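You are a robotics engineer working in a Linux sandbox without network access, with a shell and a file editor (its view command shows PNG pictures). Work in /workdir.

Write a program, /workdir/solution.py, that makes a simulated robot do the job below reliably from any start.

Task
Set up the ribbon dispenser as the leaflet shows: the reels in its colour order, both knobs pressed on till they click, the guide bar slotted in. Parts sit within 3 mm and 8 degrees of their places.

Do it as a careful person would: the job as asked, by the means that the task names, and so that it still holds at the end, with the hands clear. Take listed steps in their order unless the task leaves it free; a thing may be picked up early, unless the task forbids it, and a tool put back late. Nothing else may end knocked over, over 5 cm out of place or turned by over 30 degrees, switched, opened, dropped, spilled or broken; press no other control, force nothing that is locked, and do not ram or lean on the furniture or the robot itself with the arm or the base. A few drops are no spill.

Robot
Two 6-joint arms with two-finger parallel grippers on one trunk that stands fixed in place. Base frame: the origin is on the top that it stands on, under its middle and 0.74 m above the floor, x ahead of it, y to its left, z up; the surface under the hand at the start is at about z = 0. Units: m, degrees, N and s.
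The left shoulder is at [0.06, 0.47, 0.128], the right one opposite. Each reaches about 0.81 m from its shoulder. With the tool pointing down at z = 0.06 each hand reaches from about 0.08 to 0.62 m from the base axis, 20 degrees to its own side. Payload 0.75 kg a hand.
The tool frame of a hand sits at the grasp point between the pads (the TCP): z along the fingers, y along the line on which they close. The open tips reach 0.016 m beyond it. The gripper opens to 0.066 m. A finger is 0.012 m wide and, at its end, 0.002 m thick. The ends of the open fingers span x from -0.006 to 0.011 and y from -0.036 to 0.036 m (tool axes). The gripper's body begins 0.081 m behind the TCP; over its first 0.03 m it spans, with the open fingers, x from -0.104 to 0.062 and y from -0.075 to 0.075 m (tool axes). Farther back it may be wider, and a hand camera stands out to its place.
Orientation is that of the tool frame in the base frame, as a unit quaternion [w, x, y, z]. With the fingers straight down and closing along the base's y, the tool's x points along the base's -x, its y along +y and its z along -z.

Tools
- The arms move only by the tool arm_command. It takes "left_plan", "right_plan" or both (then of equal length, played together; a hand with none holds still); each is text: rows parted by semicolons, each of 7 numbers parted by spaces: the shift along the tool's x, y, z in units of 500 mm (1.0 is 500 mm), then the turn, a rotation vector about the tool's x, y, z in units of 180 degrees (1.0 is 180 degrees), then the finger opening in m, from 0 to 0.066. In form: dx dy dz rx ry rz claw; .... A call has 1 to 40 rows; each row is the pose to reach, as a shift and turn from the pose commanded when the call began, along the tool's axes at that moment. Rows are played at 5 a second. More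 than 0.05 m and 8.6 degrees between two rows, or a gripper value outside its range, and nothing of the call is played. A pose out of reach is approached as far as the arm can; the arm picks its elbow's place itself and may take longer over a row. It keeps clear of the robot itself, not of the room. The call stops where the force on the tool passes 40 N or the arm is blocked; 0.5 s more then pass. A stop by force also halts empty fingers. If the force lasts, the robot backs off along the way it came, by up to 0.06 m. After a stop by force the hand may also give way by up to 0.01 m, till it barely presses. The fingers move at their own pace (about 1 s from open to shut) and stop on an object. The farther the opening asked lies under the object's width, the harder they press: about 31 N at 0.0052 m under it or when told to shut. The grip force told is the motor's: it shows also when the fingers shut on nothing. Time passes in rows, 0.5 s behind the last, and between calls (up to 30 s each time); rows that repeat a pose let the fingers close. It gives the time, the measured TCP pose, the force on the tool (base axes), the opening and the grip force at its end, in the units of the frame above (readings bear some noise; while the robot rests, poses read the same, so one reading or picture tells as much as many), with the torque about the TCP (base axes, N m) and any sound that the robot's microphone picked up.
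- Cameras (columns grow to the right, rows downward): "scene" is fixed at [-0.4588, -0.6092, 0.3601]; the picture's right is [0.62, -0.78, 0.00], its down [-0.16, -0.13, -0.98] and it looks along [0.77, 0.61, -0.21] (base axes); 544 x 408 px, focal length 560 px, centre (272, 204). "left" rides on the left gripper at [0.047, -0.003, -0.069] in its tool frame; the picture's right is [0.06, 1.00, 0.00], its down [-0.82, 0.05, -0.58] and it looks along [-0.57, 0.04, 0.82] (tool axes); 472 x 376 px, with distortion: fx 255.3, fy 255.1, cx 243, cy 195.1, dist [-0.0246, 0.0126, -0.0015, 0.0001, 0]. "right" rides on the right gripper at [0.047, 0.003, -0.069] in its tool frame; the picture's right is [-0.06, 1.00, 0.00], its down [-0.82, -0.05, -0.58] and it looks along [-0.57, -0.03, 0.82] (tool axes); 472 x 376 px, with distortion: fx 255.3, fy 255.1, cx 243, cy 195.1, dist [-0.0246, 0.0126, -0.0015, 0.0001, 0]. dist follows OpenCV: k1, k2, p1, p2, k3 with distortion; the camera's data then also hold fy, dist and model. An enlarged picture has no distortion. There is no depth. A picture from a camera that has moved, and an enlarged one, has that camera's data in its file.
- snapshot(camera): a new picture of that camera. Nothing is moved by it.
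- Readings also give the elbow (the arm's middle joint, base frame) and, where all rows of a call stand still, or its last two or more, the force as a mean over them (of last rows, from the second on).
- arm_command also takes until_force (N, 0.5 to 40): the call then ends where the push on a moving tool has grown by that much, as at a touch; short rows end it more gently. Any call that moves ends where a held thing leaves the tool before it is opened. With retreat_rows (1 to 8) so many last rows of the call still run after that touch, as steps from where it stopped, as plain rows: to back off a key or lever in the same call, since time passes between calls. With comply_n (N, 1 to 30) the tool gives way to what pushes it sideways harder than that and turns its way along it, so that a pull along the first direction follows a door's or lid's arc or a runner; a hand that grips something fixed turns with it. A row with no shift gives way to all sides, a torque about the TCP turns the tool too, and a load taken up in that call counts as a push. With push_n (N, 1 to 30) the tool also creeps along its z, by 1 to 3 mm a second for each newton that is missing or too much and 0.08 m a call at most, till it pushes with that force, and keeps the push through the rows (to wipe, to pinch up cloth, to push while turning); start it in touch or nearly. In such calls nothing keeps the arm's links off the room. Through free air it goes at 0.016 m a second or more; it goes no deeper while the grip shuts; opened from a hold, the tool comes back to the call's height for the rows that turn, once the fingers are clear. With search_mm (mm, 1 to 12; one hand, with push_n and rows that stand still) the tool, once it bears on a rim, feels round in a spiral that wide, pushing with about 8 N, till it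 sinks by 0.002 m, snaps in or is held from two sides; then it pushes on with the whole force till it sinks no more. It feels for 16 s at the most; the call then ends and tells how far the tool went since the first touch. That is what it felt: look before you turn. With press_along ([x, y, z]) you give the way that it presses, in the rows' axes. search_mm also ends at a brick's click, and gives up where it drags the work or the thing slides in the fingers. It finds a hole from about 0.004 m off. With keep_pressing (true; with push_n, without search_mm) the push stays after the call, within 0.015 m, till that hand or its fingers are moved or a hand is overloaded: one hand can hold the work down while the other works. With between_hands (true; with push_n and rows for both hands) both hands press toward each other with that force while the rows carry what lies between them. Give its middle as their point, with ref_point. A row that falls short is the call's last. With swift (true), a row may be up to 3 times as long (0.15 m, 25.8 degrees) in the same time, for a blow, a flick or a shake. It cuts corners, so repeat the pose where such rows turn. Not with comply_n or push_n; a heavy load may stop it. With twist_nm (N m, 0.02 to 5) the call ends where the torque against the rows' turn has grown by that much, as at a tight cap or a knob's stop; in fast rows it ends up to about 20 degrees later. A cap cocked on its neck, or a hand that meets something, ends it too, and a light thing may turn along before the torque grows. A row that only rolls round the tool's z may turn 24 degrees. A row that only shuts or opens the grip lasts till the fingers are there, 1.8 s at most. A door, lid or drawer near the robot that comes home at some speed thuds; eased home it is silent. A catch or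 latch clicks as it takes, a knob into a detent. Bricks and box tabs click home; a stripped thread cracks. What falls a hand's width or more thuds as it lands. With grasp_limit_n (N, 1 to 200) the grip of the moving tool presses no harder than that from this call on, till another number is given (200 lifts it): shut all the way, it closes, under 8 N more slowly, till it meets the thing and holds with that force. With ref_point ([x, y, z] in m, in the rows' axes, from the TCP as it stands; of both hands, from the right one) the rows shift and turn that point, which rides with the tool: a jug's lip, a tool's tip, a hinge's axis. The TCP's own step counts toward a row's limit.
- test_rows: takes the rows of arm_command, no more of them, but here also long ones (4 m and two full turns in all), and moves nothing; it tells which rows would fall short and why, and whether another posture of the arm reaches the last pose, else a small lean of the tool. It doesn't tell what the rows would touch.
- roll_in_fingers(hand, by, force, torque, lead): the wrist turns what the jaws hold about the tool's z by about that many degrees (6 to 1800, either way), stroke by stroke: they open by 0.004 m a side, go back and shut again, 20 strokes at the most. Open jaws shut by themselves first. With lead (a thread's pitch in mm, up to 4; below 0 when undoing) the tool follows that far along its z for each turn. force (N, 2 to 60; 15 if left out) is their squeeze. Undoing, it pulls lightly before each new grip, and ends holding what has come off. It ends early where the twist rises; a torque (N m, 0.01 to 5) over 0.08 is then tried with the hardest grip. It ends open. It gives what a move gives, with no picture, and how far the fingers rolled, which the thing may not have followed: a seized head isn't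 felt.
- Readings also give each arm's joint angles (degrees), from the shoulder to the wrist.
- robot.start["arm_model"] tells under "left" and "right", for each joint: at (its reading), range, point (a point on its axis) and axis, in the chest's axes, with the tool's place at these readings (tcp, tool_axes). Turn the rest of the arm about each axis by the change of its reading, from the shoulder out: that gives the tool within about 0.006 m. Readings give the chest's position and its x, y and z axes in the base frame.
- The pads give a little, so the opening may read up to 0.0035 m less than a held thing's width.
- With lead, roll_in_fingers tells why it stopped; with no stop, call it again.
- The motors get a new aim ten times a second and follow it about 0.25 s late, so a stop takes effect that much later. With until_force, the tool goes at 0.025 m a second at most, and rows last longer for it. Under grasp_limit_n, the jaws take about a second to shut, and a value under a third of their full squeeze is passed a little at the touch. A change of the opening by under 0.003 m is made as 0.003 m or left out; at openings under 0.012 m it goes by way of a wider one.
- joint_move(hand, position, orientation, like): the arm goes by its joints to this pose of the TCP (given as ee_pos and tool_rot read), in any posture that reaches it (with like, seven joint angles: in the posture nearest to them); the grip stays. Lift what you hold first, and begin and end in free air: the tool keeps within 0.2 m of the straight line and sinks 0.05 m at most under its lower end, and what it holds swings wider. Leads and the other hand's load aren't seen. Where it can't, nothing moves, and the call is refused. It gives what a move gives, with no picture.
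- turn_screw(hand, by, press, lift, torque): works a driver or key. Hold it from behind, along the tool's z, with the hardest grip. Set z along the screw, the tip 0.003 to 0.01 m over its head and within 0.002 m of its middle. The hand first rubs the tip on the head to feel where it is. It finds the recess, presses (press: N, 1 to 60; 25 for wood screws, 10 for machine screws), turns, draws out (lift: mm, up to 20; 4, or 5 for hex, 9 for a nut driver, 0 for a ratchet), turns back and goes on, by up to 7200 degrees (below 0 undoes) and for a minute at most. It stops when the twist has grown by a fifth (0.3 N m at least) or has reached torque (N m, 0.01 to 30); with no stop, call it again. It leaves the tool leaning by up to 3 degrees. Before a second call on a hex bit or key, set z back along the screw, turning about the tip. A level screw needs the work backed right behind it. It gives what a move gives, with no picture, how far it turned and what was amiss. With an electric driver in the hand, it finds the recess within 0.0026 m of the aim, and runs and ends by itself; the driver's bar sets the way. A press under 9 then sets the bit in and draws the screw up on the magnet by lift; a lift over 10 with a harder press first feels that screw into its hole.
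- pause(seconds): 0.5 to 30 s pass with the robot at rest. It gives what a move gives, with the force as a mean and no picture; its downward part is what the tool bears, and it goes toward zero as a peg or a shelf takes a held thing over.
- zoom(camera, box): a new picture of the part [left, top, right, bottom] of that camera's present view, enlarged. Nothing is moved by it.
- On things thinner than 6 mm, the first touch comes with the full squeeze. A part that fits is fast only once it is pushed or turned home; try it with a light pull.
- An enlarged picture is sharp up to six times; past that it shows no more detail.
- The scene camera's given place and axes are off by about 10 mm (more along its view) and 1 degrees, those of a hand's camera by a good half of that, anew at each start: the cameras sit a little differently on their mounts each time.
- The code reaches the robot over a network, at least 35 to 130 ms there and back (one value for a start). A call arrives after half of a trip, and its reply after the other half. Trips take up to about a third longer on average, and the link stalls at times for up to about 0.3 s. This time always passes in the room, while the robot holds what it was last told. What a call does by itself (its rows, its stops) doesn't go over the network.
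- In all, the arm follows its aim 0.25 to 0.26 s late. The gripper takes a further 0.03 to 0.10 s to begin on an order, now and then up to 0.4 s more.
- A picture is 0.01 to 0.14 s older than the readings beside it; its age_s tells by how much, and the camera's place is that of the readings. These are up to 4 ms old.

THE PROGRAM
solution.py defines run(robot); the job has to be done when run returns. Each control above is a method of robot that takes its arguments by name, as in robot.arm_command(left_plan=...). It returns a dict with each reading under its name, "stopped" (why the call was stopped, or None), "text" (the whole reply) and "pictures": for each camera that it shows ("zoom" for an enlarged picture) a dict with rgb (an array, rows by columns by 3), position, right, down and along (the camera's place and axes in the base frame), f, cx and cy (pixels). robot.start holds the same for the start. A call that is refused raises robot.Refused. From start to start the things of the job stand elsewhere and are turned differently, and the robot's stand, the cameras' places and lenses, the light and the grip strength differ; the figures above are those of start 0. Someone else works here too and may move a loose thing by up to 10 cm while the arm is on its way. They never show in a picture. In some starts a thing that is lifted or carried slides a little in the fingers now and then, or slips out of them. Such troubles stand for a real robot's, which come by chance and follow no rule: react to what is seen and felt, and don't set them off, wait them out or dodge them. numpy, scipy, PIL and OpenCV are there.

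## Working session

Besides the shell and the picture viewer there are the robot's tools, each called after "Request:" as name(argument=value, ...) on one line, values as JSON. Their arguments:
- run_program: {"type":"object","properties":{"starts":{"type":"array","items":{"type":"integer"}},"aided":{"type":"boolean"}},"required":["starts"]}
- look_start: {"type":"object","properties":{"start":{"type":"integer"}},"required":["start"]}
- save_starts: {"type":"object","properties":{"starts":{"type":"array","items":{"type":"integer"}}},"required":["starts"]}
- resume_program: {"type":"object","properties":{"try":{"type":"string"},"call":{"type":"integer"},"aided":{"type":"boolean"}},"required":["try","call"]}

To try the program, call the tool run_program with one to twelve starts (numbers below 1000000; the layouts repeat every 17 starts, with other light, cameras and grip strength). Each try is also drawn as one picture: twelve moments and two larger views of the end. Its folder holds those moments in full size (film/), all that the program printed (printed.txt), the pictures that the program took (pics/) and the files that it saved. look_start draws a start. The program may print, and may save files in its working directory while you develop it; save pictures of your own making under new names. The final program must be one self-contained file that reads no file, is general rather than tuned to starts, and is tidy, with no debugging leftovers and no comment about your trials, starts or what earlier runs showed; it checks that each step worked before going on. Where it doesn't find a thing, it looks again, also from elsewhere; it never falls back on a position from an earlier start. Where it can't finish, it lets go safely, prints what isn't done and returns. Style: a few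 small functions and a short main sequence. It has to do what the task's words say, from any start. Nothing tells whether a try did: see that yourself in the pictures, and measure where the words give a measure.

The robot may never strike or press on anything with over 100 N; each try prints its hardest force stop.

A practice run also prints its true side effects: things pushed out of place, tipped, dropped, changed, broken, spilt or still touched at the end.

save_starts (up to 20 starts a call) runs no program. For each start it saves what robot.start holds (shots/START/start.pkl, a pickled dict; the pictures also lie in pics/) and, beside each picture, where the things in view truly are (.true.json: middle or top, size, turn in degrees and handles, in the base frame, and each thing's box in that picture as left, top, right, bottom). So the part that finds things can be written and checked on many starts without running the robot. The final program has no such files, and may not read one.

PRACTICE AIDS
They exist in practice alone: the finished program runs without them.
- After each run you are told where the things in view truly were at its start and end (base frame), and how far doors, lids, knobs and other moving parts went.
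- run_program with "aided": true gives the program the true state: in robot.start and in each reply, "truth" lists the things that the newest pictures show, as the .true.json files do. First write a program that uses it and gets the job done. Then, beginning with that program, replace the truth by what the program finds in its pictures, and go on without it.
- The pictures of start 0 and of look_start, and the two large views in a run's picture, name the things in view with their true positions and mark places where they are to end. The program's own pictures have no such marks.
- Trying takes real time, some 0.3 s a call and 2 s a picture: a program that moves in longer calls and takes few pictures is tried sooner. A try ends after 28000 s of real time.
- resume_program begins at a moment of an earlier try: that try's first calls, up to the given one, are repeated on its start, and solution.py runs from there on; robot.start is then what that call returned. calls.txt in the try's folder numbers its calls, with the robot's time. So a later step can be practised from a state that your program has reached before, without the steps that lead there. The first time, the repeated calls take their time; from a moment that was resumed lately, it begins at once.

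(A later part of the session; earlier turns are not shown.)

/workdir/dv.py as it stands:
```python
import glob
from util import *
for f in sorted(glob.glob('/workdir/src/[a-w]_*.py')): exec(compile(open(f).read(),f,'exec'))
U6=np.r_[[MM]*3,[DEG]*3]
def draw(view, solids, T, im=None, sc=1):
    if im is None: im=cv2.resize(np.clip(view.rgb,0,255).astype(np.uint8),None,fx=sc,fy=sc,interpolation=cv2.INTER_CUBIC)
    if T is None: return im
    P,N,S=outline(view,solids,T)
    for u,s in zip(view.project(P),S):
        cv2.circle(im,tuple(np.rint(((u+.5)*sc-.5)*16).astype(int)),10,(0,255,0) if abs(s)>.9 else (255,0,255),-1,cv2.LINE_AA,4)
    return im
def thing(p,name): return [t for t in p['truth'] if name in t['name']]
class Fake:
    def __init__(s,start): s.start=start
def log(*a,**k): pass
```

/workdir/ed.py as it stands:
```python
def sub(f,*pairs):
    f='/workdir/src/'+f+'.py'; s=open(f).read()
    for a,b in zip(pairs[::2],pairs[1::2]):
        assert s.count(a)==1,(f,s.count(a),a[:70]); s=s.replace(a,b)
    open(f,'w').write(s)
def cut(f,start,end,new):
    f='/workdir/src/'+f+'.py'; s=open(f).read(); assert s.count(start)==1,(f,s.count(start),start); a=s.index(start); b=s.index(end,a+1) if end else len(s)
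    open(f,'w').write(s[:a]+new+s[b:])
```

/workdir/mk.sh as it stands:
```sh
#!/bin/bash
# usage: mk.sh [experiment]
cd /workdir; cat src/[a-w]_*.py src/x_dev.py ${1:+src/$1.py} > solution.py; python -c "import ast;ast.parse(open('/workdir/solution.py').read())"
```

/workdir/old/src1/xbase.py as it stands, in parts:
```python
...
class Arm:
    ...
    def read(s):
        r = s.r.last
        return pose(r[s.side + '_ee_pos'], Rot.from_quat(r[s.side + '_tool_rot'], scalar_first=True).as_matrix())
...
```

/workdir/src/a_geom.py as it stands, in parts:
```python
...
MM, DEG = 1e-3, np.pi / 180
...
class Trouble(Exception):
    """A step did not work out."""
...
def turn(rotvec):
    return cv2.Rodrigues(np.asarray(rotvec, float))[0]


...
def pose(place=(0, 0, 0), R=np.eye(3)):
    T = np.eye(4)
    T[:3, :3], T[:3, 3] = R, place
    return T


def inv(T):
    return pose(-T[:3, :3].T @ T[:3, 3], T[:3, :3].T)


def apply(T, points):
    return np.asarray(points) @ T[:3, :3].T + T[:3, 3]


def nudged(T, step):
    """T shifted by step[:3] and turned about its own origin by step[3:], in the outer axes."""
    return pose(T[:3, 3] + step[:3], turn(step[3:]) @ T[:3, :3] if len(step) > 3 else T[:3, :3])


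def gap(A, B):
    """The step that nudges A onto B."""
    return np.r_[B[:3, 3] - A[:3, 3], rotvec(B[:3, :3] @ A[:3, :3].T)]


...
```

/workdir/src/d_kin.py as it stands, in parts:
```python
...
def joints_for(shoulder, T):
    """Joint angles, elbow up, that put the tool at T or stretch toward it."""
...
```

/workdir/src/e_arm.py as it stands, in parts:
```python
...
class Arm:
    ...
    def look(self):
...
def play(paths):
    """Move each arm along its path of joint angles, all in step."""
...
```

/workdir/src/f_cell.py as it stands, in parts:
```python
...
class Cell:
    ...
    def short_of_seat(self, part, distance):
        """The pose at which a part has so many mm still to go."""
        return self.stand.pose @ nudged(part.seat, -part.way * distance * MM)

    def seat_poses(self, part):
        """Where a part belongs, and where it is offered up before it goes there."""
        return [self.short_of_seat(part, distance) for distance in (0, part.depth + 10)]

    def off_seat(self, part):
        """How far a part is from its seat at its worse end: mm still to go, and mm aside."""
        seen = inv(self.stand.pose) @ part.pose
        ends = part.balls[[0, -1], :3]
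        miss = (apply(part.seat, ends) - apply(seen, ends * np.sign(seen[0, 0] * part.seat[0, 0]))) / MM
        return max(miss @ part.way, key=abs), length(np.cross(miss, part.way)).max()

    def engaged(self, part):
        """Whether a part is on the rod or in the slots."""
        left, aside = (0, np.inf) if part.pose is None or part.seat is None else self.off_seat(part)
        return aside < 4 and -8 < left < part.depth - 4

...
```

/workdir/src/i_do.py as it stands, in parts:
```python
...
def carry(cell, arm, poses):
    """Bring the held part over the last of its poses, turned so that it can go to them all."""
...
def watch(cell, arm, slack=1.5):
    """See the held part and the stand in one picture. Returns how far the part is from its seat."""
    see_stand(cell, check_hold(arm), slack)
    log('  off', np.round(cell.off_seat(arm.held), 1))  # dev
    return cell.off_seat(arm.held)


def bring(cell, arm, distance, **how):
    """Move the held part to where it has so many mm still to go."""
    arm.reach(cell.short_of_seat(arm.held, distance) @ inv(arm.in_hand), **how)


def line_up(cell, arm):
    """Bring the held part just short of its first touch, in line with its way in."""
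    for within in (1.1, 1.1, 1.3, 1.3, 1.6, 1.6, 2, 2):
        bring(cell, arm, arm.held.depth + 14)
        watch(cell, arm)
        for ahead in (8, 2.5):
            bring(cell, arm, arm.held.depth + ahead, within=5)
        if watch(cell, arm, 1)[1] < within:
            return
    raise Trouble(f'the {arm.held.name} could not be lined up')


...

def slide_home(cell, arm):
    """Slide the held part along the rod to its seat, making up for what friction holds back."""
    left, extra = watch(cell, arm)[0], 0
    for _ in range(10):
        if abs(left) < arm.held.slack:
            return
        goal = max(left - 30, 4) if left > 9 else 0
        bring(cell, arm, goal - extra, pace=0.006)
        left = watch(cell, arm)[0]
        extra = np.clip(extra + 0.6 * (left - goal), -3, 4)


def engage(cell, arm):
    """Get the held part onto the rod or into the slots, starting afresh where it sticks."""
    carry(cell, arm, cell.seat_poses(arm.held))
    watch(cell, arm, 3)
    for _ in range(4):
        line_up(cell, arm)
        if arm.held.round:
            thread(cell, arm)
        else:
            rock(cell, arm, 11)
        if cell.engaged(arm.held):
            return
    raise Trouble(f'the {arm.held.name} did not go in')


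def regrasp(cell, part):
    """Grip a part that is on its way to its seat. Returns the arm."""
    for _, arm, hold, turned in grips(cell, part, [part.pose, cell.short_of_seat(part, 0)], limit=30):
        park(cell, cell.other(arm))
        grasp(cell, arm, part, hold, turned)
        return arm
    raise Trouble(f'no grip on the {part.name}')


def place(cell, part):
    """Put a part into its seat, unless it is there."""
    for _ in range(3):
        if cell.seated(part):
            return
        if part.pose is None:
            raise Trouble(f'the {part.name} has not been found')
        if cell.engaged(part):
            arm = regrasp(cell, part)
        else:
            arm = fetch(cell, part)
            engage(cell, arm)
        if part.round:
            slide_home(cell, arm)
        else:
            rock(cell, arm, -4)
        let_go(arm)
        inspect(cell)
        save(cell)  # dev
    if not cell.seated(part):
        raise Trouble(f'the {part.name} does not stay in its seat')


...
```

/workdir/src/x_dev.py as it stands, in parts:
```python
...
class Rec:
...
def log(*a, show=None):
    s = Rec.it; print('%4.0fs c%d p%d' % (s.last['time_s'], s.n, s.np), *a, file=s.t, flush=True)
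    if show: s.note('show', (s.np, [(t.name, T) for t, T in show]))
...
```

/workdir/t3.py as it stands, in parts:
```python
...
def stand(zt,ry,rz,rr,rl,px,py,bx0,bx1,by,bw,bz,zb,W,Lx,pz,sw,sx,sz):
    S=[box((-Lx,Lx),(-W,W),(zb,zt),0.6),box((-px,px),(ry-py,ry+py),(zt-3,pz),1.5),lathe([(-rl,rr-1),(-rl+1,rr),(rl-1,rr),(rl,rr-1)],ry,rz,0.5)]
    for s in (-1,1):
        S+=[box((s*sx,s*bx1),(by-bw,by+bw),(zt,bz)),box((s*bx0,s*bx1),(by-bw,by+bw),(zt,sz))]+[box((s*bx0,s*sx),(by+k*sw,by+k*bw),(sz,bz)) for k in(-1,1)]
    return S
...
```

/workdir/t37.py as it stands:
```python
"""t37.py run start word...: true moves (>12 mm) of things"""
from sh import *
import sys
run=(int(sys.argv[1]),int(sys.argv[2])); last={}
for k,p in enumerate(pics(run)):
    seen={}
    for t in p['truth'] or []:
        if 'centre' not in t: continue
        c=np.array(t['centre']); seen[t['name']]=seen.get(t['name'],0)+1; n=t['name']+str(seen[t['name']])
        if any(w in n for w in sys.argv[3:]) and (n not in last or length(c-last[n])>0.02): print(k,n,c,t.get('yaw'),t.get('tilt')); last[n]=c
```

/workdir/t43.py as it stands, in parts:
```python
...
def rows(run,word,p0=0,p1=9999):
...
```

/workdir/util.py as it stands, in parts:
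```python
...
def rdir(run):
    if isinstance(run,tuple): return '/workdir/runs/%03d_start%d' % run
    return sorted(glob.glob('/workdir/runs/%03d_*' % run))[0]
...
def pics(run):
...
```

View /workdir/v/a.png

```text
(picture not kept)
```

```bash
cd /workdir && cat > t50.py <<'E'
"""true bar pose in the stand frame through the insertion"""
from t43 import *
import re
def bar_rows(run):
    P=pics(run); txt=open(rdir(run)+'/log.txt').read(); R={k:E for k,E,*_ in rows(run,'bar')}; st=None
    rk={int(m)+1 for m in re.findall(r'p(\d+) +rock',txt)}
    for k,p in enumerate(P):
        tr=p['truth'] or []; st=([t for t in tr if 'stand' in t['name']] or [st])[0]; b=[t for t in tr if t['name']=='guide bar']
        if b and st and (k in R or k in rk):
            A=pose((*st['centre'][:2],0),turn(Z*st['yaw']*DEG)); c=apply(inv(A),b[0]['centre'])/MM
            if c[2]<75 and abs(c[1]+44)<20: yield '%d %s true %.1f %.1f %.0f yaw %d tilt %s z %s'%(k,'est %.1f %.1f %.1f'%tuple(R[k][:3,3]/MM) if k in R else 'rocked',*c,(b[0]['yaw']-st['yaw']+90)%180-90,b[0]['tilt'],b[0]['foot_top_z'])
if __name__=='__main__':
    for s in sys.argv[2:]: print('start',s,*bar_rows((int(sys.argv[1]),int(s))),sep='\n')
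E
python t50.py 19 35 | head -20; python t50.py 17 26 19 23 24 | head -60
```

```text
start
35
11 est -0.6 -43.0 67.9 true -4.3 -42.5 65 yaw 0 tilt 0 z [0.052, 0.078]
13 est -0.0 -44.7 67.5 true -4.1 -44.5 65 yaw 0 tilt 1 z [0.051, 0.078]
14 rocked true -0.2 -43.2 56 yaw 0 tilt 5 z [0.034, 0.078]
15 rocked true -0.2 -43.2 55 yaw 0 tilt 6 z [0.032, 0.078]
24 est 0.6 -43.9 68.3 true 1.8 -43.0 68 yaw 0 tilt 1 z [0.055, 0.082]
25 rocked true 0.8 -43.1 57 yaw 0 tilt 1 z [0.043, 0.071]
26 rocked true -0.2 -43.2 45 yaw 0 tilt 0 z [0.032, 0.058]
start
26
324 est 0.3 -43.6 67.3 true 1.8 -43.9 65 yaw 0 tilt 0 z [0.052, 0.079]
325 est -0.7 -43.8 60.5 true 0.4 -44.0 59 yaw 0 tilt 3 z [0.04, 0.078]
326 est -0.7 -43.9 60.3 true 0.4 -44.0 59 yaw 0 tilt 3 z [0.04, 0.078]
327 est -1.1 -43.8 55.5 true 0.4 -44.0 55 yaw 0 tilt 6 z [0.032, 0.078]
328 est -1.0 -43.9 55.6 true 0.4 -44.0 55 yaw 0 tilt 6 z [0.032, 0.078]
329 est -1.1 -43.9 55.4 true 0.4 -44.0 55 yaw 0 tilt 6 z [0.032, 0.078]
330 est -1.1 -44.1 55.4 true 0.4 -44.0 55 yaw 0 tilt 6 z [0.032, 0.078]
331 est -0.9 -44.2 55.5 true 1.1 -44.7 55 yaw 0 tilt 6 z [0.032, 0.078]
332 est -0.9 -44.3 55.6 true 1.1 -44.7 55 yaw 0 tilt 6 z [0.032, 0.078]
333 est -0.9 -44.3 55.5 true 1.1 -44.7 55 yaw 0 tilt 6 z [0.032, 0.078]
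334 est -0.9 -44.3 55.6 true 0.4 -44.0 55 yaw 0 tilt 6 z [0.032, 0.078]
335 est -0.9 -44.4 55.5 true 0.4 -44.0 55 yaw 0 tilt 6 z [0.032, 0.078]
336 est -1.0 -44.4 55.3 true 0.4 -44.0 55 yaw 0 tilt 6 z [0.032, 0.078]
345 est -0.1 -44.1 67.4 true 0.4 -44.0 65 yaw 0 tilt 1 z [0.051, 0.08]
346 est -0.3 -43.9 60.7 true -0.4 -43.4 59 yaw 0 tilt 3 z [0.04, 0.077]
347 est -0.4 -43.9 60.5 true -0.4 -43.4 59 yaw 0 tilt 3 z [0.04, 0.077]
348 est -0.7 -44.0 56.0 true -0.4 -43.4 54 yaw 0 tilt 6 z [0.032, 0.077]
349 est -0.5 -44.0 56.0 true -0.4 -43.4 54 yaw 0 tilt 6 z [0.032, 0.077]
350 est -0.6 -44.1 55.9 true 0.4 -44.0 54 yaw 0 tilt 6 z [0.032, 0.077]
351 est -0.5 -44.2 56.0 true 0.4 -44.0 54 yaw 0 tilt 6 z [0.032, 0.077]
352 est -0.5 -44.3 55.9 true 0.4 -44.0 54 yaw 0 tilt 6 z [0.032, 0.077]
353 est -0.6 -44.4 55.7 true 0.4 -44.0 54 yaw 0 tilt 5 z [0.032, 0.077]
354 est -0.7 -44.4 55.7 true 0.4 -44.0 54 yaw 0 tilt 5 z [0.032, 0.077]
355 est -0.6 -44.4 55.7 true 0.4 -44.0 54 yaw 0 tilt 5 z [0.032, 0.077]
356 est -0.5 -44.5 55.7 true 0.4 -44.0 54 yaw 0 tilt 5 z [0.032, 0.077]
357 est -0.6 -44.5 55.7 true 0.4 -44.0 54 yaw 0 tilt 5 z [0.032, 0.077]
366 est -0.1 -44.2 68.1 true 0.4 -44.0 65 yaw 0 tilt 2 z [0.05, 0.081]
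367 est 0.1 -44.5 59.4 true 0.4 -44.0 57 yaw 0 tilt 4 z [0.037, 0.077]
368 est 0.1 -44.5 59.3 true 0.4 -44.0 57 yaw 0 tilt 4 z [0.037, 0.077]
369 est -0.0 -44.6 56.6 true 0.4 -44.0 55 yaw 0 tilt 6 z [0.032, 0.077]
370 est -0.0 -44.7 56.6 true 0.4 -44.0 54 yaw 0 tilt 6 z [0.032, 0.077]
371 est 0.1 -44.6 56.6 true 0.4 -44.0 54 yaw 0 tilt 6 z [0.032, 0.077]
372 est 0.0 -44.6 56.4 true 0.4 -44.0 54 yaw 0 tilt 6 z [0.032, 0.077]
373 est -0.0 -44.6 56.5 true 0.4 -44.0 54 yaw 0 tilt 6 z [0.032, 0.077]
374 est -0.1 -44.5 56.5 true 0.4 -44.0 54 yaw 0 tilt 6 z [0.032, 0.077]
375 est -0.1 -44.5 56.5 true 0.4 -44.0 54 yaw 0 tilt 5 z [0.032, 0.077]
376 est -0.1 -44.5 56.5 true 0.4 -44.0 54 yaw 0 tilt 5 z [0.032, 0.077]
377 est -0.1 -44.5 56.5 true 0.4 -44.0 54 yaw 0 tilt 5 z [0.032, 0.077]
378 est -0.1 -44.5 56.5 true 0.4 -44.0 54 yaw 0 tilt 5 z [0.032, 0.077]
399 est 0.1 -44.4 68.3 true 1.1 -44.7 66 yaw 0 tilt 1 z [0.051, 0.081]
400 est -0.2 -44.5 61.0 true 1.1 -44.7 59 yaw 0 tilt 3 z [0.041, 0.077]
401 est -0.4 -44.5 57.1 true 0.4 -44.0 55 yaw 0 tilt 5 z [0.034, 0.077]
402 est -0.4 -44.5 57.0 true 0.4 -44.0 55 yaw 0 tilt 5 z [0.034, 0.077]
403 est -0.4 -44.4 55.8 true 0.4 -44.0 54 yaw 0 tilt 5 z [0.032, 0.077]
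404 est -0.3 -44.5 55.9 true -0.4 -43.4 54 yaw 0 tilt 5 z [0.032, 0.077]
405 est -0.4 -44.5 55.8 true -1.0 -44.2 54 yaw 0 tilt 5 z [0.032, 0.077]
406 est -0.4 -44.5 55.8 true -0.3 -44.8 54 yaw 0 tilt 5 z [0.032, 0.077]
407 est -0.3 -44.6 55.7 true -0.3 -44.8 54 yaw 0 tilt 5 z [0.032, 0.077]
408 est -0.3 -44.6 55.7 true -0.3 -44.8 54 yaw 0 tilt 5 z [0.032, 0.077]
409 est -0.4 -44.6 55.6 true -0.3 -44.8 54 yaw 0 tilt 5 z [0.032, 0.077]
410 est -0.3 -44.6 55.6 true -0.3 -44.8 54 yaw 0 tilt 5 z [0.032, 0.077]
411 est -0.4 -44.7 55.4 true -0.3 -44.8 54 yaw 0 tilt 5 z [0.032, 0.077]
412 est -0.3 -44.7 55.4 true -0.3 -44.8 54 yaw 0 tilt 5 z [0.032, 0.077]
421 est -0.1 -44.3 67.2 true 1.8 -43.9 65 yaw 0 tilt 0 z [0.052, 0.078]
422 est -1.3 -44.4 58.7 true 1.1 -44.7 57 yaw 0 tilt 5 z [0.036, 0.078]
423 est -1.4 -44.4 58.6 true 1.1 -44.7 57 yaw 0 tilt 5 z [0.036, 0.078]
424 est -1.4 -44.5 56.3 true 1.1 -44.7 55 yaw 0 tilt 6 z [0.032, 0.078]
425 est -1.4 -44.5 56.2 true 1.1 -44.7 55 yaw 0 tilt 6 z [0.032, 0.078]Exception ignored on flushing sys.stdout:
BrokenPipeError: [Errno 32] Broken pipe
```

```bash
cd /workdir
cat > e2.py <<'E'
from ed import *
cut('i_do',"def line_up(","def slide_home(",'''def line_up(cell, arm, short):
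    """Bring the held part in line with its way in, so many mm short of its first touch."""
    for within in (1.1, 1.1, 1.3, 1.3, 1.6, 1.6, 2, 2):
        bring(cell, arm, arm.held.depth + short + 11.5)
        watch(cell, arm)
        for ahead in (5.5, 0):
            bring(cell, arm, arm.held.depth + short + ahead, within=5)
        if watch(cell, arm, 1)[1] < within:
            return
    raise Trouble(f'the {arm.held.name} could not be lined up')


def rock(cell, arm, poses, sway, rows):
    """Lead the held part through these poses, rocking it along the stand's axes so that it does not stay caught."""
    corners, shares = [arm.held.pose, *poses], np.arange(1, rows + 1) / rows
    poses = [nudged(A, share * gap(A, B)) for A, B in zip(corners, corners[1:]) for share in shares]
    sways = np.sin(np.outer(range(1, len(poses) + 1), [45, 60, 45]) * DEG) * sway * MM @ cell.stand.pose[:3, :3].T
    play({arm: [joints_for(arm.shoulder, nudged(T, aside) @ inv(arm.in_hand)) for T, aside in zip(poses, sways)]})
    arm.held.pose = arm.tool @ arm.in_hand
    log('  rock', np.round(cell.off_seat(arm.held), 1), Rec.it.last[arm.side + '_force'])  # dev
    arm.held.round or arm.look()  # dev


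def thread(cell, arm):
    """Ease the held part onto the rod, starting afresh where it sticks."""
    for _ in range(4):
        line_up(cell, arm, 2.5)
        bring(cell, arm, arm.held.depth - 6, pace=0.003)
        watch(cell, arm)
        if not cell.engaged(arm.held):
            rock(cell, arm, [cell.short_of_seat(arm.held, arm.held.depth - 8)], (0, 1.4, 2.7), 24)
            watch(cell, arm)
        if cell.engaged(arm.held):
            return
    raise Trouble(f'the {arm.held.name} did not go onto the rod')


def slot_in(cell, arm):
    """Dip one end of the held bar into its slot, butt it against the slot's end, and lower the other one."""
    line_up(cell, arm, 8)
    stages = [(-5, 27, 3.5), (-5, 18, 3.5), (4, 18, 3.5), (4, 11, -0.5)]
    rock(cell, arm, [cell.short_of_seat(cell.bar, far) @ pose(along * MM * X, turn(Y * tilt * DEG))
                     for along, far, tilt in stages], (0, 1.4, 0), 9)


''')
cut('i_do',"def engage(","def regrasp(","")
sub('i_do',"            engage(cell, arm)\n","""            carry(cell, arm, cell.seat_poses(part))
            watch(cell, arm, 3)
            (thread if part.round else slot_in)(cell, arm)
""","rock(cell, arm, -4)","rock(cell, arm, [cell.short_of_seat(part, -4)], (1.5, 1, 0), 24)")
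E
python e2.py && ./mk.sh && python - <<'E'
from dv import *
print(apply(pose(R=turn(Y*3.5*DEG)),X*100))
E
```

```text
[99.8135  0.     -6.1049]
```

Request:
run_program(starts=[39,51,57,58,59,60,62,64,67,55], aided=true)

```text
start 39: the program ran to its end; ended at 829 s after 680 calls; force stops 1, the hardest at 40 N; side effects: none; picture: runs/020_start39/film.png
truly, at the start (base frame, m): dispenser stand middle [0.253, -0.005, 0.051], turned 26.0 degrees; ribbon reel middle [0.383, 0.297, 0.044], turned 27.0 degrees; ribbon reel middle [0.4, -0.285, 0.042], turned -1.0 degrees; ribbon reel middle [0.295, 0.395, 0.042], turned -124.0 degrees; ribbon reel middle [0.349, -0.401, 0.042], turned 88.0 degrees; ribbon reel middle [0.419, 0.224, 0.042], turned 159.0 degrees; ribbon reel middle [0.317, -0.314, 0.042], turned -178.0 degrees; guide bar middle [0.227, -0.288, 0.028], turned -92.0 degrees; end knob middle [0.307, 0.23, 0.029], turned -5.0 degrees; end knob middle [0.284, -0.22, 0.029], turned 178.0 degrees; reel and bar board middle [0.307, -0.291, 0.013], turned -92.0 degrees; reel board middle [0.338, 0.297, 0.01], turned -95.0 degrees; ribbon dispenser leaflet middle [0.58, -0.001, 0.133], turned -90.0 degrees
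truly, at the end (base frame, m): dispenser stand middle [0.139, 0.07, 0.058], turned 26.0 degrees; ribbon reel middle [0.059, 0.047, 0.085], turned -154.0 degrees; ribbon reel middle [0.079, 0.057, 0.086], turned -154.0 degrees; ribbon reel middle [0.108, 0.071, 0.088], turned 27.0 degrees; ribbon reel middle [0.151, 0.092, 0.092], turned 26.0 degrees; ribbon reel middle [0.17, 0.102, 0.093], turned -154.0 degrees; ribbon reel middle [0.19, 0.112, 0.095], turned -155.0 degrees; guide bar middle [0.227, -0.288, 0.028], turned -92.0 degrees; end knob middle [0.222, 0.127, 0.095], turned 94.0 degrees; end knob middle [0.086, -0.082, 0.012], turned -75.0 degrees; reel board middle [0.338, 0.297, 0.01], turned -95.0 degrees; reel and bar board middle [0.307, -0.291, 0.013], turned -92.0 degrees
Trying again: stopped in row 8 (left hand): the arm was blocked (hand on something outside); the commanded pose is now the measured one
Trying again: the stand is not where it was
Trying again: the stand is not where it was
Trying again: the stand is not where it was
Trying again: the stand is not where it was
Trying again: the stand is not where it was
Trying again: the stand is not where it was
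Trying again: the stand is not where it was
Trying again: the stand is not where it was
Trying again: the stand is not where it was
Trying again: the stand is not where it was
Trying again: the stand is not where it was
Not done: the stand is not where it was; the knob is not in its place; the guide bar is not in its place; the knobs have not both clicked

start 51: the program ran to its end; ended at 618 s after 503 calls; force stops 0; side effects: none; picture: runs/020_start51/film.png
truly, at the start (base frame, m): dispenser stand middle [0.293, 0.051, 0.051], turned -88.0 degrees; ribbon reel middle [0.375, 0.477, 0.042], turned 132.0 degrees; ribbon reel middle [0.377, -0.143, 0.042], turned -49.0 degrees; ribbon reel middle [0.237, 0.474, 0.042], turned -138.0 degrees; ribbon reel middle [0.3, -0.414, 0.011], turned 129.0 degrees; ribbon reel middle [0.329, 0.387, 0.043], turned -107.0 degrees; ribbon reel middle [0.358, -0.264, 0.042], turned 176.0 degrees; guide bar middle [0.184, -0.219, 0.028], turned -95.0 degrees; end knob middle [0.257, 0.294, 0.029], turned -2.0 degrees; end knob middle [0.245, -0.154, 0.029], turned 175.0 degrees; ribbon dispenser leaflet middle [0.519, 0.061, 0.133], turned -91.0 degrees; reel and bar board middle [0.263, -0.226, 0.013], turned -95.0 degrees; reel board middle [0.284, 0.363, 0.01], turned -93.0 degrees
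truly, at the end (base frame, m): dispenser stand middle [0.293, 0.051, 0.051], turned -88.0 degrees; ribbon reel middle [0.306, 0.122, 0.083], turned -88.0 degrees; ribbon reel middle [0.307, 0.099, 0.083], turned -88.0 degrees; ribbon reel middle [0.308, 0.075, 0.083], turned 92.0 degrees; ribbon reel middle [0.309, 0.029, 0.083], turned 92.0 degrees; ribbon reel middle [0.31, 0.007, 0.083], turned 92.0 degrees; ribbon reel middle [0.311, -0.019, 0.083], turned -88.0 degrees; guide bar middle [0.25, 0.05, 0.045], turned -88.0 degrees; end knob middle [0.305, 0.146, 0.084], turned -178.0 degrees; end knob middle [0.311, -0.042, 0.084], turned -178.0 degrees; reel board middle [0.284, 0.363, 0.01], turned -93.0 degrees; reel and bar board middle [0.263, -0.226, 0.013], turned -95.0 degrees
The dispenser is set up.

start 57: the program ran to its end; ended at 875 s after 690 calls; force stops 0; side effects: none; picture: runs/020_start57/film.png
truly, at the start (base frame, m): dispenser stand middle [0.303, 0.016, 0.051], turned 167.0 degrees; ribbon reel middle [0.325, 0.481, 0.042], turned -130.0 degrees; ribbon reel middle [0.472, -0.28, 0.042], turned -9.0 degrees; ribbon reel middle [0.332, 0.247, 0.042], turned -84.0 degrees; ribbon reel middle [0.356, -0.234, 0.042], turned 102.0 degrees; ribbon reel middle [0.427, 0.409, 0.042], turned -175.0 degrees; ribbon reel middle [0.368, -0.319, 0.042], turned 136.0 degrees; guide bar middle [0.298, -0.27, 0.028], turned -82.0 degrees; end knob middle [0.33, 0.286, 0.029], turned 4.0 degrees; end knob middle [0.344, -0.194, 0.029], turned -173.0 degrees; reel and bar board middle [0.378, -0.26, 0.013], turned -82.0 degrees; ribbon dispenser leaflet middle [0.621, 0.02, 0.133], turned -90.0 degrees; reel board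 middle [0.351, 0.357, 0.01], turned -87.0 degrees
truly, at the end (base frame, m): dispenser stand middle [0.296, 0.013, 0.051], turned 165.0 degrees; ribbon reel middle [0.359, -0.02, 0.083], turned -15.0 degrees; ribbon reel middle [0.337, -0.014, 0.083], turned -15.0 degrees; ribbon reel middle [0.314, -0.008, 0.083], turned -15.0 degrees; ribbon reel middle [0.27, 0.004, 0.083], turned -15.0 degrees; ribbon reel middle [0.247, 0.011, 0.083], turned -15.0 degrees; ribbon reel middle [0.225, 0.017, 0.083], turned -15.0 degrees; guide bar middle [0.308, 0.055, 0.045], turned -15.0 degrees; end knob middle [0.201, 0.023, 0.084], turned 75.0 degrees; end knob middle [0.383, -0.027, 0.084], turned 75.0 degrees; reel board middle [0.351, 0.357, 0.01], turned -87.0 degrees; reel and bar board middle [0.378, -0.26, 0.013], turned -82.0 degrees
Trying again: the knob is not where it was
Trying again: the knob did not go onto the rod
The dispenser is set up.

start 58: the program ran to its end; ended at 1140 s after 867 calls; force stops 0; side effects: none; picture: runs/020_start58/film.png
truly, at the start (base frame, m): dispenser stand middle [0.282, 0.036, 0.051], turned 30.0 degrees; ribbon reel middle [0.44, 0.429, 0.042], turned -130.0 degrees; ribbon reel middle [0.293, -0.336, 0.042], turned 134.0 degrees; ribbon reel middle [0.39, 0.215, 0.042], turned 177.0 degrees; ribbon reel middle [0.378, -0.508, 0.027], turned -12.0 degrees; ribbon reel middle [0.406, 0.331, 0.042], turned -65.0 degrees; ribbon reel middle [0.37, -0.145, 0.042], turned -90.0 degrees; guide bar middle [0.245, -0.22, 0.028], turned -90.0 degrees; end knob middle [0.284, 0.284, 0.029], turned -9.0 degrees; end knob middle [0.301, -0.15, 0.029], turned 180.0 degrees; reel and bar board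 middle [0.325, -0.22, 0.013], turned -90.0 degrees; ribbon dispenser leaflet middle [0.57, 0.046, 0.133], turned -92.0 degrees; reel board middle [0.319, 0.349, 0.01], turned -99.0 degrees
truly, at the end (base frame, m): dispenser stand middle [0.281, 0.037, 0.051], turned 30.0 degrees; ribbon reel middle [0.212, 0.014, 0.083], turned 30.0 degrees; ribbon reel middle [0.234, 0.027, 0.083], turned -150.0 degrees; ribbon reel middle [0.254, 0.039, 0.083], turned 30.0 degrees; ribbon reel middle [0.294, 0.062, 0.083], turned 30.0 degrees; ribbon reel middle [0.315, 0.074, 0.083], turned 30.0 degrees; ribbon reel middle [0.334, 0.085, 0.083], turned 30.0 degrees; guide bar middle [0.304, -0.001, 0.045], turned -150.0 degrees; end knob middle [0.355, 0.098, 0.084], turned 120.0 degrees; end knob middle [0.192, 0.003, 0.084], turned 120.0 degrees; reel board middle [0.319, 0.349, 0.01], turned -99.0 degrees; reel and bar board middle [0.321, -0.22, 0.013], turned -89.0 degrees
Trying again: the guide bar does not stay in its seat
Trying again: the guide bar does not stay in its seat
Trying again: the guide bar does not stay in its seat
The dispenser is set up.

start 59: the program ran to its end; ended at 571 s after 504 calls; force stops 0; side effects: none; picture: runs/020_start59/film.png
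truly, at the start (base frame, m): dispenser stand middle [0.28, 0.051, 0.051], turned -95.0 degrees; ribbon reel middle [0.344, 0.483, 0.042], turned 132.0 degrees; ribbon reel middle [0.259, -0.223, 0.042], turned 66.0 degrees; ribbon reel middle [0.383, 0.395, 0.042], turned 168.0 degrees; ribbon reel middle [0.432, -0.305, 0.011], turned 2.0 degrees; ribbon reel middle [0.262, 0.478, 0.042], turned -56.0 degrees; ribbon reel middle [0.541, -0.255, 0.027], turned 95.0 degrees; guide bar middle [0.2, -0.229, 0.028], turned -94.0 degrees; end knob middle [0.24, 0.295, 0.029], turned -9.0 degrees; end knob middle [0.26, -0.163, 0.029], turned 176.0 degrees; reel and bar board middle [0.28, -0.234, 0.013], turned -94.0 degrees; reel board middle [0.276, 0.359, 0.01], turned -100.0 degrees; ribbon dispenser leaflet middle [0.525, 0.065, 0.133], turned -90.0 degrees
truly, at the end (base frame, m): dispenser stand middle [0.28, 0.052, 0.051], turned -95.0 degrees; ribbon reel middle [0.301, 0.121, 0.083], turned -95.0 degrees; ribbon reel middle [0.299, 0.097, 0.083], turned 85.0 degrees; ribbon reel middle [0.297, 0.074, 0.083], turned 85.0 degrees; ribbon reel middle [0.293, 0.028, 0.083], turned 85.0 degrees; ribbon reel middle [0.291, 0.004, 0.083], turned -94.0 degrees; ribbon reel middle [0.29, -0.019, 0.083], turned 85.0 degrees; guide bar middle [0.236, 0.056, 0.045], turned -95.0 degrees; end knob middle [0.303, 0.145, 0.084], turned -4.0 degrees; end knob middle [0.288, -0.043, 0.084], turned -5.0 degrees; reel board middle [0.276, 0.359, 0.01], turned -100.0 degrees; reel and bar board middle [0.28, -0.234, 0.013], turned -93.0 degrees
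The dispenser is set up.

start 60: the program ran to its end; ended at 661 s after 529 calls; force stops 0; side effects: none; picture: runs/020_start60/film.png
truly, at the start (base frame, m): dispenser stand middle [0.333, 0.063, 0.051], turned -52.0 degrees; ribbon reel middle [0.423, 0.491, 0.042], turned 111.0 degrees; ribbon reel middle [0.444, -0.314, 0.042], turned -18.0 degrees; ribbon reel middle [0.478, 0.282, 0.042], turned 3.0 degrees; ribbon reel middle [0.336, -0.342, 0.042], turned 177.0 degrees; ribbon reel middle [0.46, 0.361, 0.042], turned -164.0 degrees; ribbon reel middle [0.455, -0.144, 0.042], turned 126.0 degrees; guide bar middle [0.269, -0.234, 0.028], turned -99.0 degrees; end knob middle [0.338, 0.305, 0.029], turned 11.0 degrees; end knob middle [0.335, -0.174, 0.029], turned 171.0 degrees; reel and bar board middle [0.348, -0.246, 0.013], turned -99.0 degrees; ribbon dispenser leaflet middle [0.622, 0.066, 0.133], turned -90.0 degrees; reel board middle [0.349, 0.378, 0.01], turned -79.0 degrees
truly, at the end (base frame, m): dispenser stand middle [0.333, 0.061, 0.051], turned -52.0 degrees; ribbon reel middle [0.303, 0.125, 0.083], turned 128.0 degrees; ribbon reel middle [0.316, 0.107, 0.083], turned 127.0 degrees; ribbon reel middle [0.331, 0.088, 0.083], turned -52.0 degrees; ribbon reel middle [0.359, 0.052, 0.083], turned -52.0 degrees; ribbon reel middle [0.373, 0.034, 0.083], turned 128.0 degrees; ribbon reel middle [0.388, 0.015, 0.083], turned -53.0 degrees; guide bar middle [0.299, 0.033, 0.045], turned -52.0 degrees; end knob middle [0.287, 0.145, 0.084], turned -142.0 degrees; end knob middle [0.403, -0.005, 0.084], turned 38.0 degrees; reel board middle [0.349, 0.378, 0.01], turned -79.0 degrees; reel and bar board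 middle [0.348, -0.246, 0.013], turned -99.0 degrees
The dispenser is set up.

start 62: the program ran to its end; ended at 1315 s after 1090 calls; force stops 0; side effects: none; picture: runs/020_start62/film.png
truly, at the start (base frame, m): dispenser stand middle [0.289, 0.059, 0.051], turned 47.0 degrees; ribbon reel middle [0.356, 0.443, 0.042], turned 46.0 degrees; ribbon reel middle [0.514, -0.35, 0.011], turned -88.0 degrees; ribbon reel middle [0.442, 0.49, 0.042], turned 148.0 degrees; ribbon reel middle [0.659, -0.214, 0.027], turned -87.0 degrees; ribbon reel middle [0.51, 0.204, 0.011], turned 137.0 degrees; ribbon reel middle [0.357, -0.321, 0.042], turned 145.0 degrees; guide bar middle [0.292, -0.254, 0.028], turned -92.0 degrees; end knob middle [0.333, 0.3, 0.029], turned 1.0 degrees; end knob middle [0.35, -0.187, 0.029], turned 178.0 degrees; reel and bar board middle [0.372, -0.257, 0.013], turned -92.0 degrees; ribbon dispenser leaflet middle [0.633, 0.086, 0.133], turned -90.0 degrees; reel board middle [0.357, 0.37, 0.01], turned -90.0 degrees
truly, at the end (base frame, m): dispenser stand middle [0.338, 0.136, 0.051], turned -23.0 degrees; ribbon reel middle [0.279, 0.177, 0.083], turned 157.0 degrees; ribbon reel middle [0.3, 0.168, 0.083], turned 157.0 degrees; ribbon reel middle [0.322, 0.159, 0.083], turned -23.0 degrees; ribbon reel middle [0.366, 0.14, 0.083], turned 157.0 degrees; ribbon reel middle [0.386, 0.131, 0.083], turned -22.0 degrees; ribbon reel middle [0.407, 0.123, 0.083], turned 157.0 degrees; guide bar middle [0.321, 0.095, 0.045], turned -23.0 degrees; end knob middle [0.431, 0.113, 0.084], turned 67.0 degrees; end knob middle [0.257, 0.186, 0.084], turned 67.0 degrees; reel board middle [0.357, 0.372, 0.01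], turned -90.0 degrees; reel and bar board middle [0.371, -0.257, 0.013], turned -92.0 degrees
Trying again: the stand is not where it was
Trying again: stopped in row 2 (right hand): the arm was blocked (hand on something outside); the commanded pose is now the measured one
Trying again: the guide bar does not stay in its seat
The dispenser is set up.

start 64: the program ran to its end; ended at 1012 s after 745 calls; force stops 0; side effects: none; picture: runs/020_start64/film.png
truly, at the start (base frame, m): dispenser stand middle [0.315, 0.015, 0.051], turned -90.0 degrees; ribbon reel middle [0.571, 0.372, 0.027], turned -84.0 degrees; ribbon reel middle [0.411, -0.2, 0.042], turned 171.0 degrees; ribbon reel middle [0.41, 0.218, 0.042], turned -65.0 degrees; ribbon reel middle [0.376, -0.356, 0.042], turned -150.0 degrees; ribbon reel middle [0.406, 0.441, 0.042], turned -12.0 degrees; ribbon reel middle [0.327, -0.116, 0.024], turned -90.0 degrees; guide bar middle [0.232, -0.257, 0.028], turned -104.0 degrees; end knob middle [0.282, 0.254, 0.029], turned 3.0 degrees; end knob middle [0.303, -0.204, 0.029], turned 165.0 degrees; reel and bar board middle [0.31, -0.277, 0.013], turned -104.0 degrees; ribbon dispenser leaflet middle [0.576, -0.02, 0.133], turned -91.0 degrees; reel board middle [0.304, 0.324, 0.01], turned -88.0 degrees
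truly, at the end (base frame, m): dispenser stand middle [0.316, 0.016, 0.051], turned -90.0 degrees; ribbon reel middle [0.331, 0.085, 0.083], turned -90.0 degrees; ribbon reel middle [0.331, 0.062, 0.083], turned -90.0 degrees; ribbon reel middle [0.331, 0.038, 0.083], turned -90.0 degrees; ribbon reel middle [0.331, -0.007, 0.083], turned -92.0 degrees; ribbon reel middle [0.331, -0.03, 0.083], turned -91.0 degrees; ribbon reel middle [0.33, -0.054, 0.083], turned -90.0 degrees; guide bar middle [0.272, 0.017, 0.045], turned -91.0 degrees; end knob middle [0.332, 0.11, 0.084], turned 179.0 degrees; end knob middle [0.33, -0.079, 0.084], turned 179.0 degrees; reel board middle [0.304, 0.324, 0.01], turned -88.0 degrees; reel and bar board middle [0.309, -0.277, 0.013], turned -104.0 degrees
Trying again: something is in the way of the left hand
Trying again: the guide bar has not been found
Trying again: no grip on the guide bar
Trying again: the guide bar has not been found
Trying again: no grip on the guide bar
Trying again: the guide bar has not been found
The dispenser is set up.

start 67: the program ran to its end; ended at 912 s after 696 calls; force stops 0; side effects: none; picture: runs/020_start67/film.png
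truly, at the start (base frame, m): dispenser stand middle [0.271, 0.043, 0.051], turned 8.0 degrees; ribbon reel middle [0.306, 0.525, 0.011], turned -131.0 degrees; ribbon reel middle [0.412, -0.157, 0.021], turned -157.0 degrees; ribbon reel middle [0.406, 0.222, 0.018], turned 171.0 degrees; ribbon reel middle [0.255, -0.317, 0.042], turned -153.0 degrees; ribbon reel middle [0.27, 0.423, 0.042], turned 85.0 degrees; ribbon reel middle [0.259, -0.097, 0.042], turned -1.0 degrees; guide bar middle [0.195, -0.22, 0.028], turned -90.0 degrees; end knob middle [0.247, 0.281, 0.029], turned -2.0 degrees; end knob middle [0.25, -0.151, 0.029], turned 180.0 degrees; ribbon dispenser leaflet middle [0.525, 0.065, 0.133], turned -90.0 degrees; reel and bar board middle [0.275, -0.22, 0.013], turned -90.0 degrees; reel board middle [0.274, 0.349, 0.01], turned -92.0 degrees
truly, at the end (base frame, m): dispenser stand middle [0.269, 0.045, 0.051], turned 9.0 degrees; ribbon reel middle [0.199, 0.049, 0.083], turned -171.0 degrees; ribbon reel middle [0.221, 0.052, 0.083], turned -171.0 degrees; ribbon reel middle [0.244, 0.056, 0.083], turned 9.0 degrees; ribbon reel middle [0.29, 0.063, 0.083], turned -171.0 degrees; ribbon reel middle [0.312, 0.067, 0.083], turned -171.0 degrees; ribbon reel middle [0.336, 0.071, 0.083], turned 9.0 degrees; guide bar middle [0.277, 0.002, 0.045], turned -171.0 degrees; end knob middle [0.36, 0.075, 0.084], turned 99.0 degrees; end knob middle [0.174, 0.045, 0.084], turned 99.0 degrees; reel board middle [0.273, 0.349, 0.01], turned -93.0 degrees; reel and bar board middle [0.274, -0.22, 0.013], turned -90.0 degrees
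Trying again: the guide bar does not stay in its seat
The dispenser is set up.

start 55: the program ran to its end; ended at 1719 s after 1264 calls; force stops 0; side effects: none; picture: runs/020_start55/film.png
truly, at the start (base frame, m): dispenser stand middle [0.288, 0.023, 0.051], turned 111.0 degrees; ribbon reel middle [0.282, 0.433, 0.042], turned 133.0 degrees; ribbon reel middle [0.383, -0.326, 0.042], turned 96.0 degrees; ribbon reel middle [0.451, 0.229, 0.011], turned -44.0 degrees; ribbon reel middle [0.462, -0.242, 0.011], turned -48.0 degrees; ribbon reel middle [0.468, 0.375, 0.011], turned 141.0 degrees; ribbon reel middle [0.446, -0.192, 0.011], turned 85.0 degrees; guide bar middle [0.223, -0.283, 0.028], turned -94.0 degrees; end knob middle [0.284, 0.261, 0.029], turned -5.0 degrees; end knob middle [0.283, -0.217, 0.029], turned 176.0 degrees; ribbon dispenser leaflet middle [0.571, 0.031, 0.133], turned -91.0 degrees; reel and bar board middle [0.303, -0.288, 0.013], turned -94.0 degrees; reel board middle [0.314, 0.328, 0.01], turned -95.0 degrees
truly, at the end (base frame, m): dispenser stand middle [0.291, 0.025, 0.051], turned 111.0 degrees; ribbon reel middle [0.302, -0.044, 0.083], turned 111.0 degrees; ribbon reel middle [0.294, -0.024, 0.083], turned -69.0 degrees; ribbon reel middle [0.285, -0.001, 0.083], turned 111.0 degrees; ribbon reel middle [0.269, 0.042, 0.083], turned 111.0 degrees; ribbon reel middle [0.261, 0.063, 0.083], turned 111.0 degrees; ribbon reel middle [0.252, 0.086, 0.083], turned 112.0 degrees; guide bar middle [0.341, 0.022, 0.052], turned -70.0 degrees; end knob middle [0.243, 0.108, 0.084], turned 21.0 degrees; end knob middle [0.311, -0.068, 0.084], turned -159.0 degrees; reel board middle [0.314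, 0.328, 0.01], turned -95.0 degrees; reel and bar board middle [0.302, -0.288, 0.013], turned -94.0 degrees
Trying again: the guide bar could not be lined up
Trying again: the yellow reel is not where it was
Trying again: the guide bar has not been found
Trying again: no grip on the guide bar
Trying again: the yellow reel is not where it was
Trying again: no grip on the guide bar
Trying again: the guide bar does not stay in its seat
Trying again: no grip on the guide bar
Trying again: the yellow reel is not where it was
Trying again: no grip on the guide bar
Trying again: the guide bar has not been found
Trying again: the guide bar has not been found
Not done: the guide bar has not been found; the yellow reel is not in its place; the red reel is not in its place; the guide bar is not in its place
```

```bash
cd /workdir
grep -n -m1 TROUBLE runs/020_start39/log.txt | cut -c1-60; grep -v 'absent\|inspect' runs/020_start39/log.txt | grep -m1 -B34 TROUBLE | cut -c1-170; python t37.py 20 39 stand | head -5; python t37.py 20 62 stand | head;  grep -v 'absent\|inspect' runs/020_start62/log.txt | grep -m2 -B12 TROUBLE | cut -c1-170
```

```text
388: 515s c406 p203 TROUBLE stopped in row 8 (left hand): th
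 462s c359 p177   stand 0.67 [ 0.2 -0.3  1.   0.3  0.1  0.1]
 462s c359 p177   off [34.8 59.6]
 464s c362 p179   hold 0.85 [ 0. -0.  0.  0.  0.  0.]
 464s c362 p179   stand 0.60 [ 0.1 -0.1  0.2 -0.  -0.1 -0.2]
 464s c362 p179   off [27.4  1.8]
 466s c363 p179     miss [ 0.8  1.4 -1.4] [-1 -1  1  0 -1 -1]
 467s c364 p179     miss [-0.   0.1 -0.2] [-1 -1  1  1 -1 -1]
 467s c366 p181   hold 0.86 [ 0. -0.  0. -0. -0. -0.]
 467s c366 p181   stand 0.72 [-0.  -0.1  0.1 -0.   0.1  0. ]
 467s c366 p181   off [15.4  0.3]
 469s c369 p183   hold 0.72 [-2.1 -0.   2.7 -0.1 -0.   0.1]
 469s c369 p183   stand 0.81 [ 0.1 -0.  -0.2  0.   0.1  0.1]
 469s c369 p183   off [7.6 3.8]
 469s c371 p185   hold 0.66 [ 0.  0.  0.  0. -0. -0.]
 469s c371 p185   stand 0.80 [ 0.  0. -0.  0. -0.  0.]
 469s c371 p185   off [7.6 3.8]
 471s c374 p187   hold 0.69 [ 0.  0.  0. -0. -0. -0.]
 471s c374 p187   stand 0.95 [-0.6  0.6 -0.2 -0.  -0.1  0.4]
 471s c374 p187   off [3.2 3.5]
 472s c377 p189   hold 0.68 [-0.4 -0.4  0.7  0.   0.2 -0.1]
 472s c377 p189   stand 0.96 [-0.1  0.2 -0.   0.  -0.   0.3]
 472s c377 p189   off [2.5 4.4]
 482s c383 p191   stand 0.50 [-0.7  1.1 -1.1 -0.2 -0.1  0.1]
 482s c383 p191 SAVE
 493s c390 p195   examine 0.51 0.49 hole 0.49 0.014328332305157936
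 498s c393 p197   examine 0.55 0.56 hole 0.03 -0.7512104375829408
 498s c393 p197 move knob left cost 2.8 pitch 180 [0.14  0.12  0.014]
 504s c396 p199   see 0.55 [ 1.8  1.3 -3.4  4.5 -9.7 -1.7]
 505s c397 p199     miss [-0.9  0.2  1. ] [-1 -1  1  1 -1 -1]
 505s c399 p201   see 0.52 [ 0.7  0.  -0.8 -0.3  0.5 -1.2]
 507s c400 p201     miss [0.7 0.5 2.3] [ 1  1  1 -1 -1  1]
 509s c401 p201     miss [-0.9 -0.5 -0.1] [-1  1  1 -1 -1  1]
 510s c402 p201   grip 0.0262 [-1.  -0.3 -1.4 -0.1  0.1 -0.6]
 512s c405 p203   hold 0.44 [ 0.1  0.2  1.  -0.  -8.  -0.3]
 515s c406 p203 TROUBLE stopped in row 8 (left hand): the arm was blocked (hand on something outside); the commanded pose is now the measured one
0 dispenser stand1 [ 0.253 -0.005  0.051] 26.0 0
202 dispenser stand1 [0.255 0.    0.073] 26.0 12
204 dispenser stand1 [0.139 0.07  0.058] 26.0 4
0 dispenser stand1 [0.289 0.059 0.051] 47.0 0
271 dispenser stand1 [0.302 0.077 0.054] 47.0 2
273 dispenser stand1 [0.334 0.138 0.051] -24.0 0
 580s c494 p266   hold 0.83 [ 0.  0. -0. -0.  0. -0.]
 580s c494 p266   stand 0.60 [-0.1  0.1  0.1 -0.1  0.1 -0. ]
 580s c494 p266   off [16.7  1.3]
 582s c497 p268   hold 0.44 [-4.1 -0.3  5.4 -0.2 -1.4  0.5]
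 582s c497 p268   stand 0.71 [ 0.  -0.5  0.1  0.  -0.   0. ]
 582s c497 p268   off [6.6 6.7]
 589s c499 p268   rock [5.  3.7] [9.9, -7.8, -5.0]
 589s c501 p270   hold 0.74 [ 0.  0.  0. -0.  0. -0.]
 589s c501 p270   stand 0.73 [ 0.4  1.9  1.6  0.2 -0.1  0.1]
 589s c501 p270   off [3.7 5.7]
 590s c504 p272   hold 0.70 [ 0.5  0.3  0.7  0.1  0.1 -0.3]
 590s c504 p272   stand 0.21 [ 0.   1.4 -0.2 -0.  -0.  -0.3]
 590s c504 p272 TROUBLE the stand is not where it was
--
 942s c822 p441     miss [-0.2 -0.3  2.2] [ 1  1  1  1 -1 -1]
 947s c824 p441     miss [1.1 0.1 0.9] [ 1  1 -1  1 -1 -1]
 949s c825 p441 F 0 [-4.8 -2.  -0.6  0.2  0.2 -0.6] [ 2.5 -1.7 -1.6  0.  -0.2 -0.6] [-7.4, 8.7, -0.2] [13.2, 11.3, -3.8]
 950s c826 p441 F 3 [-3.7  0.3 -2.  -0.   0.5 -0.3] [ 2.4 -2.1 -0.8 -0.3 -0.1 -0.2] [-4.1, -6.0, -0.8] [-2.4, -7.9, 0.6]
 951s c827 p441 F 6 [-3.3 -0.5 -2.5  0.1  0.4 -0.1] [ 2.6 -1.5  0.4  0.1 -0.1 -0.3] [-11.2, 10.9, -2.1] [1.0, -5.6, -1.6]
 952s c828 p441   SOUND heard: snap
 952s c828 p441 F 9 [-3.3 -3.1 -0.5 -0.   0.2 -1.1] [ 2.5 -2.3 -0.8 -0.3 -0.2 -0.3] [-10.1, 5.6, -3.0] [4.0, -4.9, -2.6]
 953s c829 p441 F 12 [-3.1 -2.8 -0.6 -0.7  0.5 -0.4] [ 2.9 -0.8  1.5  0.4  0.1 -0.9] [-10.4, -1.5, -1.5] [9.6, -2.3, 3.1]
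 955s c830 p441 F 15 [-2.6 -1.7 -0.7 -0.3  0.5 -0.3] [ 2.9 -1.4 -1.4 -0.1 -0.3 -0.5] [-12.9, 7.8, 0.1] [0.5, -14.3, 0.7]
 956s c831 p441 F 18 [-1.4 -0.4 -0.5 -0.3  0.3  0.3] [ 2.8 -1.5 -2.4 -0.4 -0.2 -0.5] [-11.9, 2.9, 1.3] [13.2, -4.6, -1.7]
 956s c832 p441   SOUND heard: snap
 956s c832 p441 F 21 [-1.6 -0.8 -0.4 -0.3  0.2  0. ] [ 2.6 -0.7  0.9  0.1 -0.8 -0.4] [-14.8, 5.0, 0.6] [22.0, 1.6, -3.3]
 958s c833 p441 TROUBLE stopped in row 2 (right hand): the arm was blocked (hand on something outside); the commanded pose is now the measured one
```

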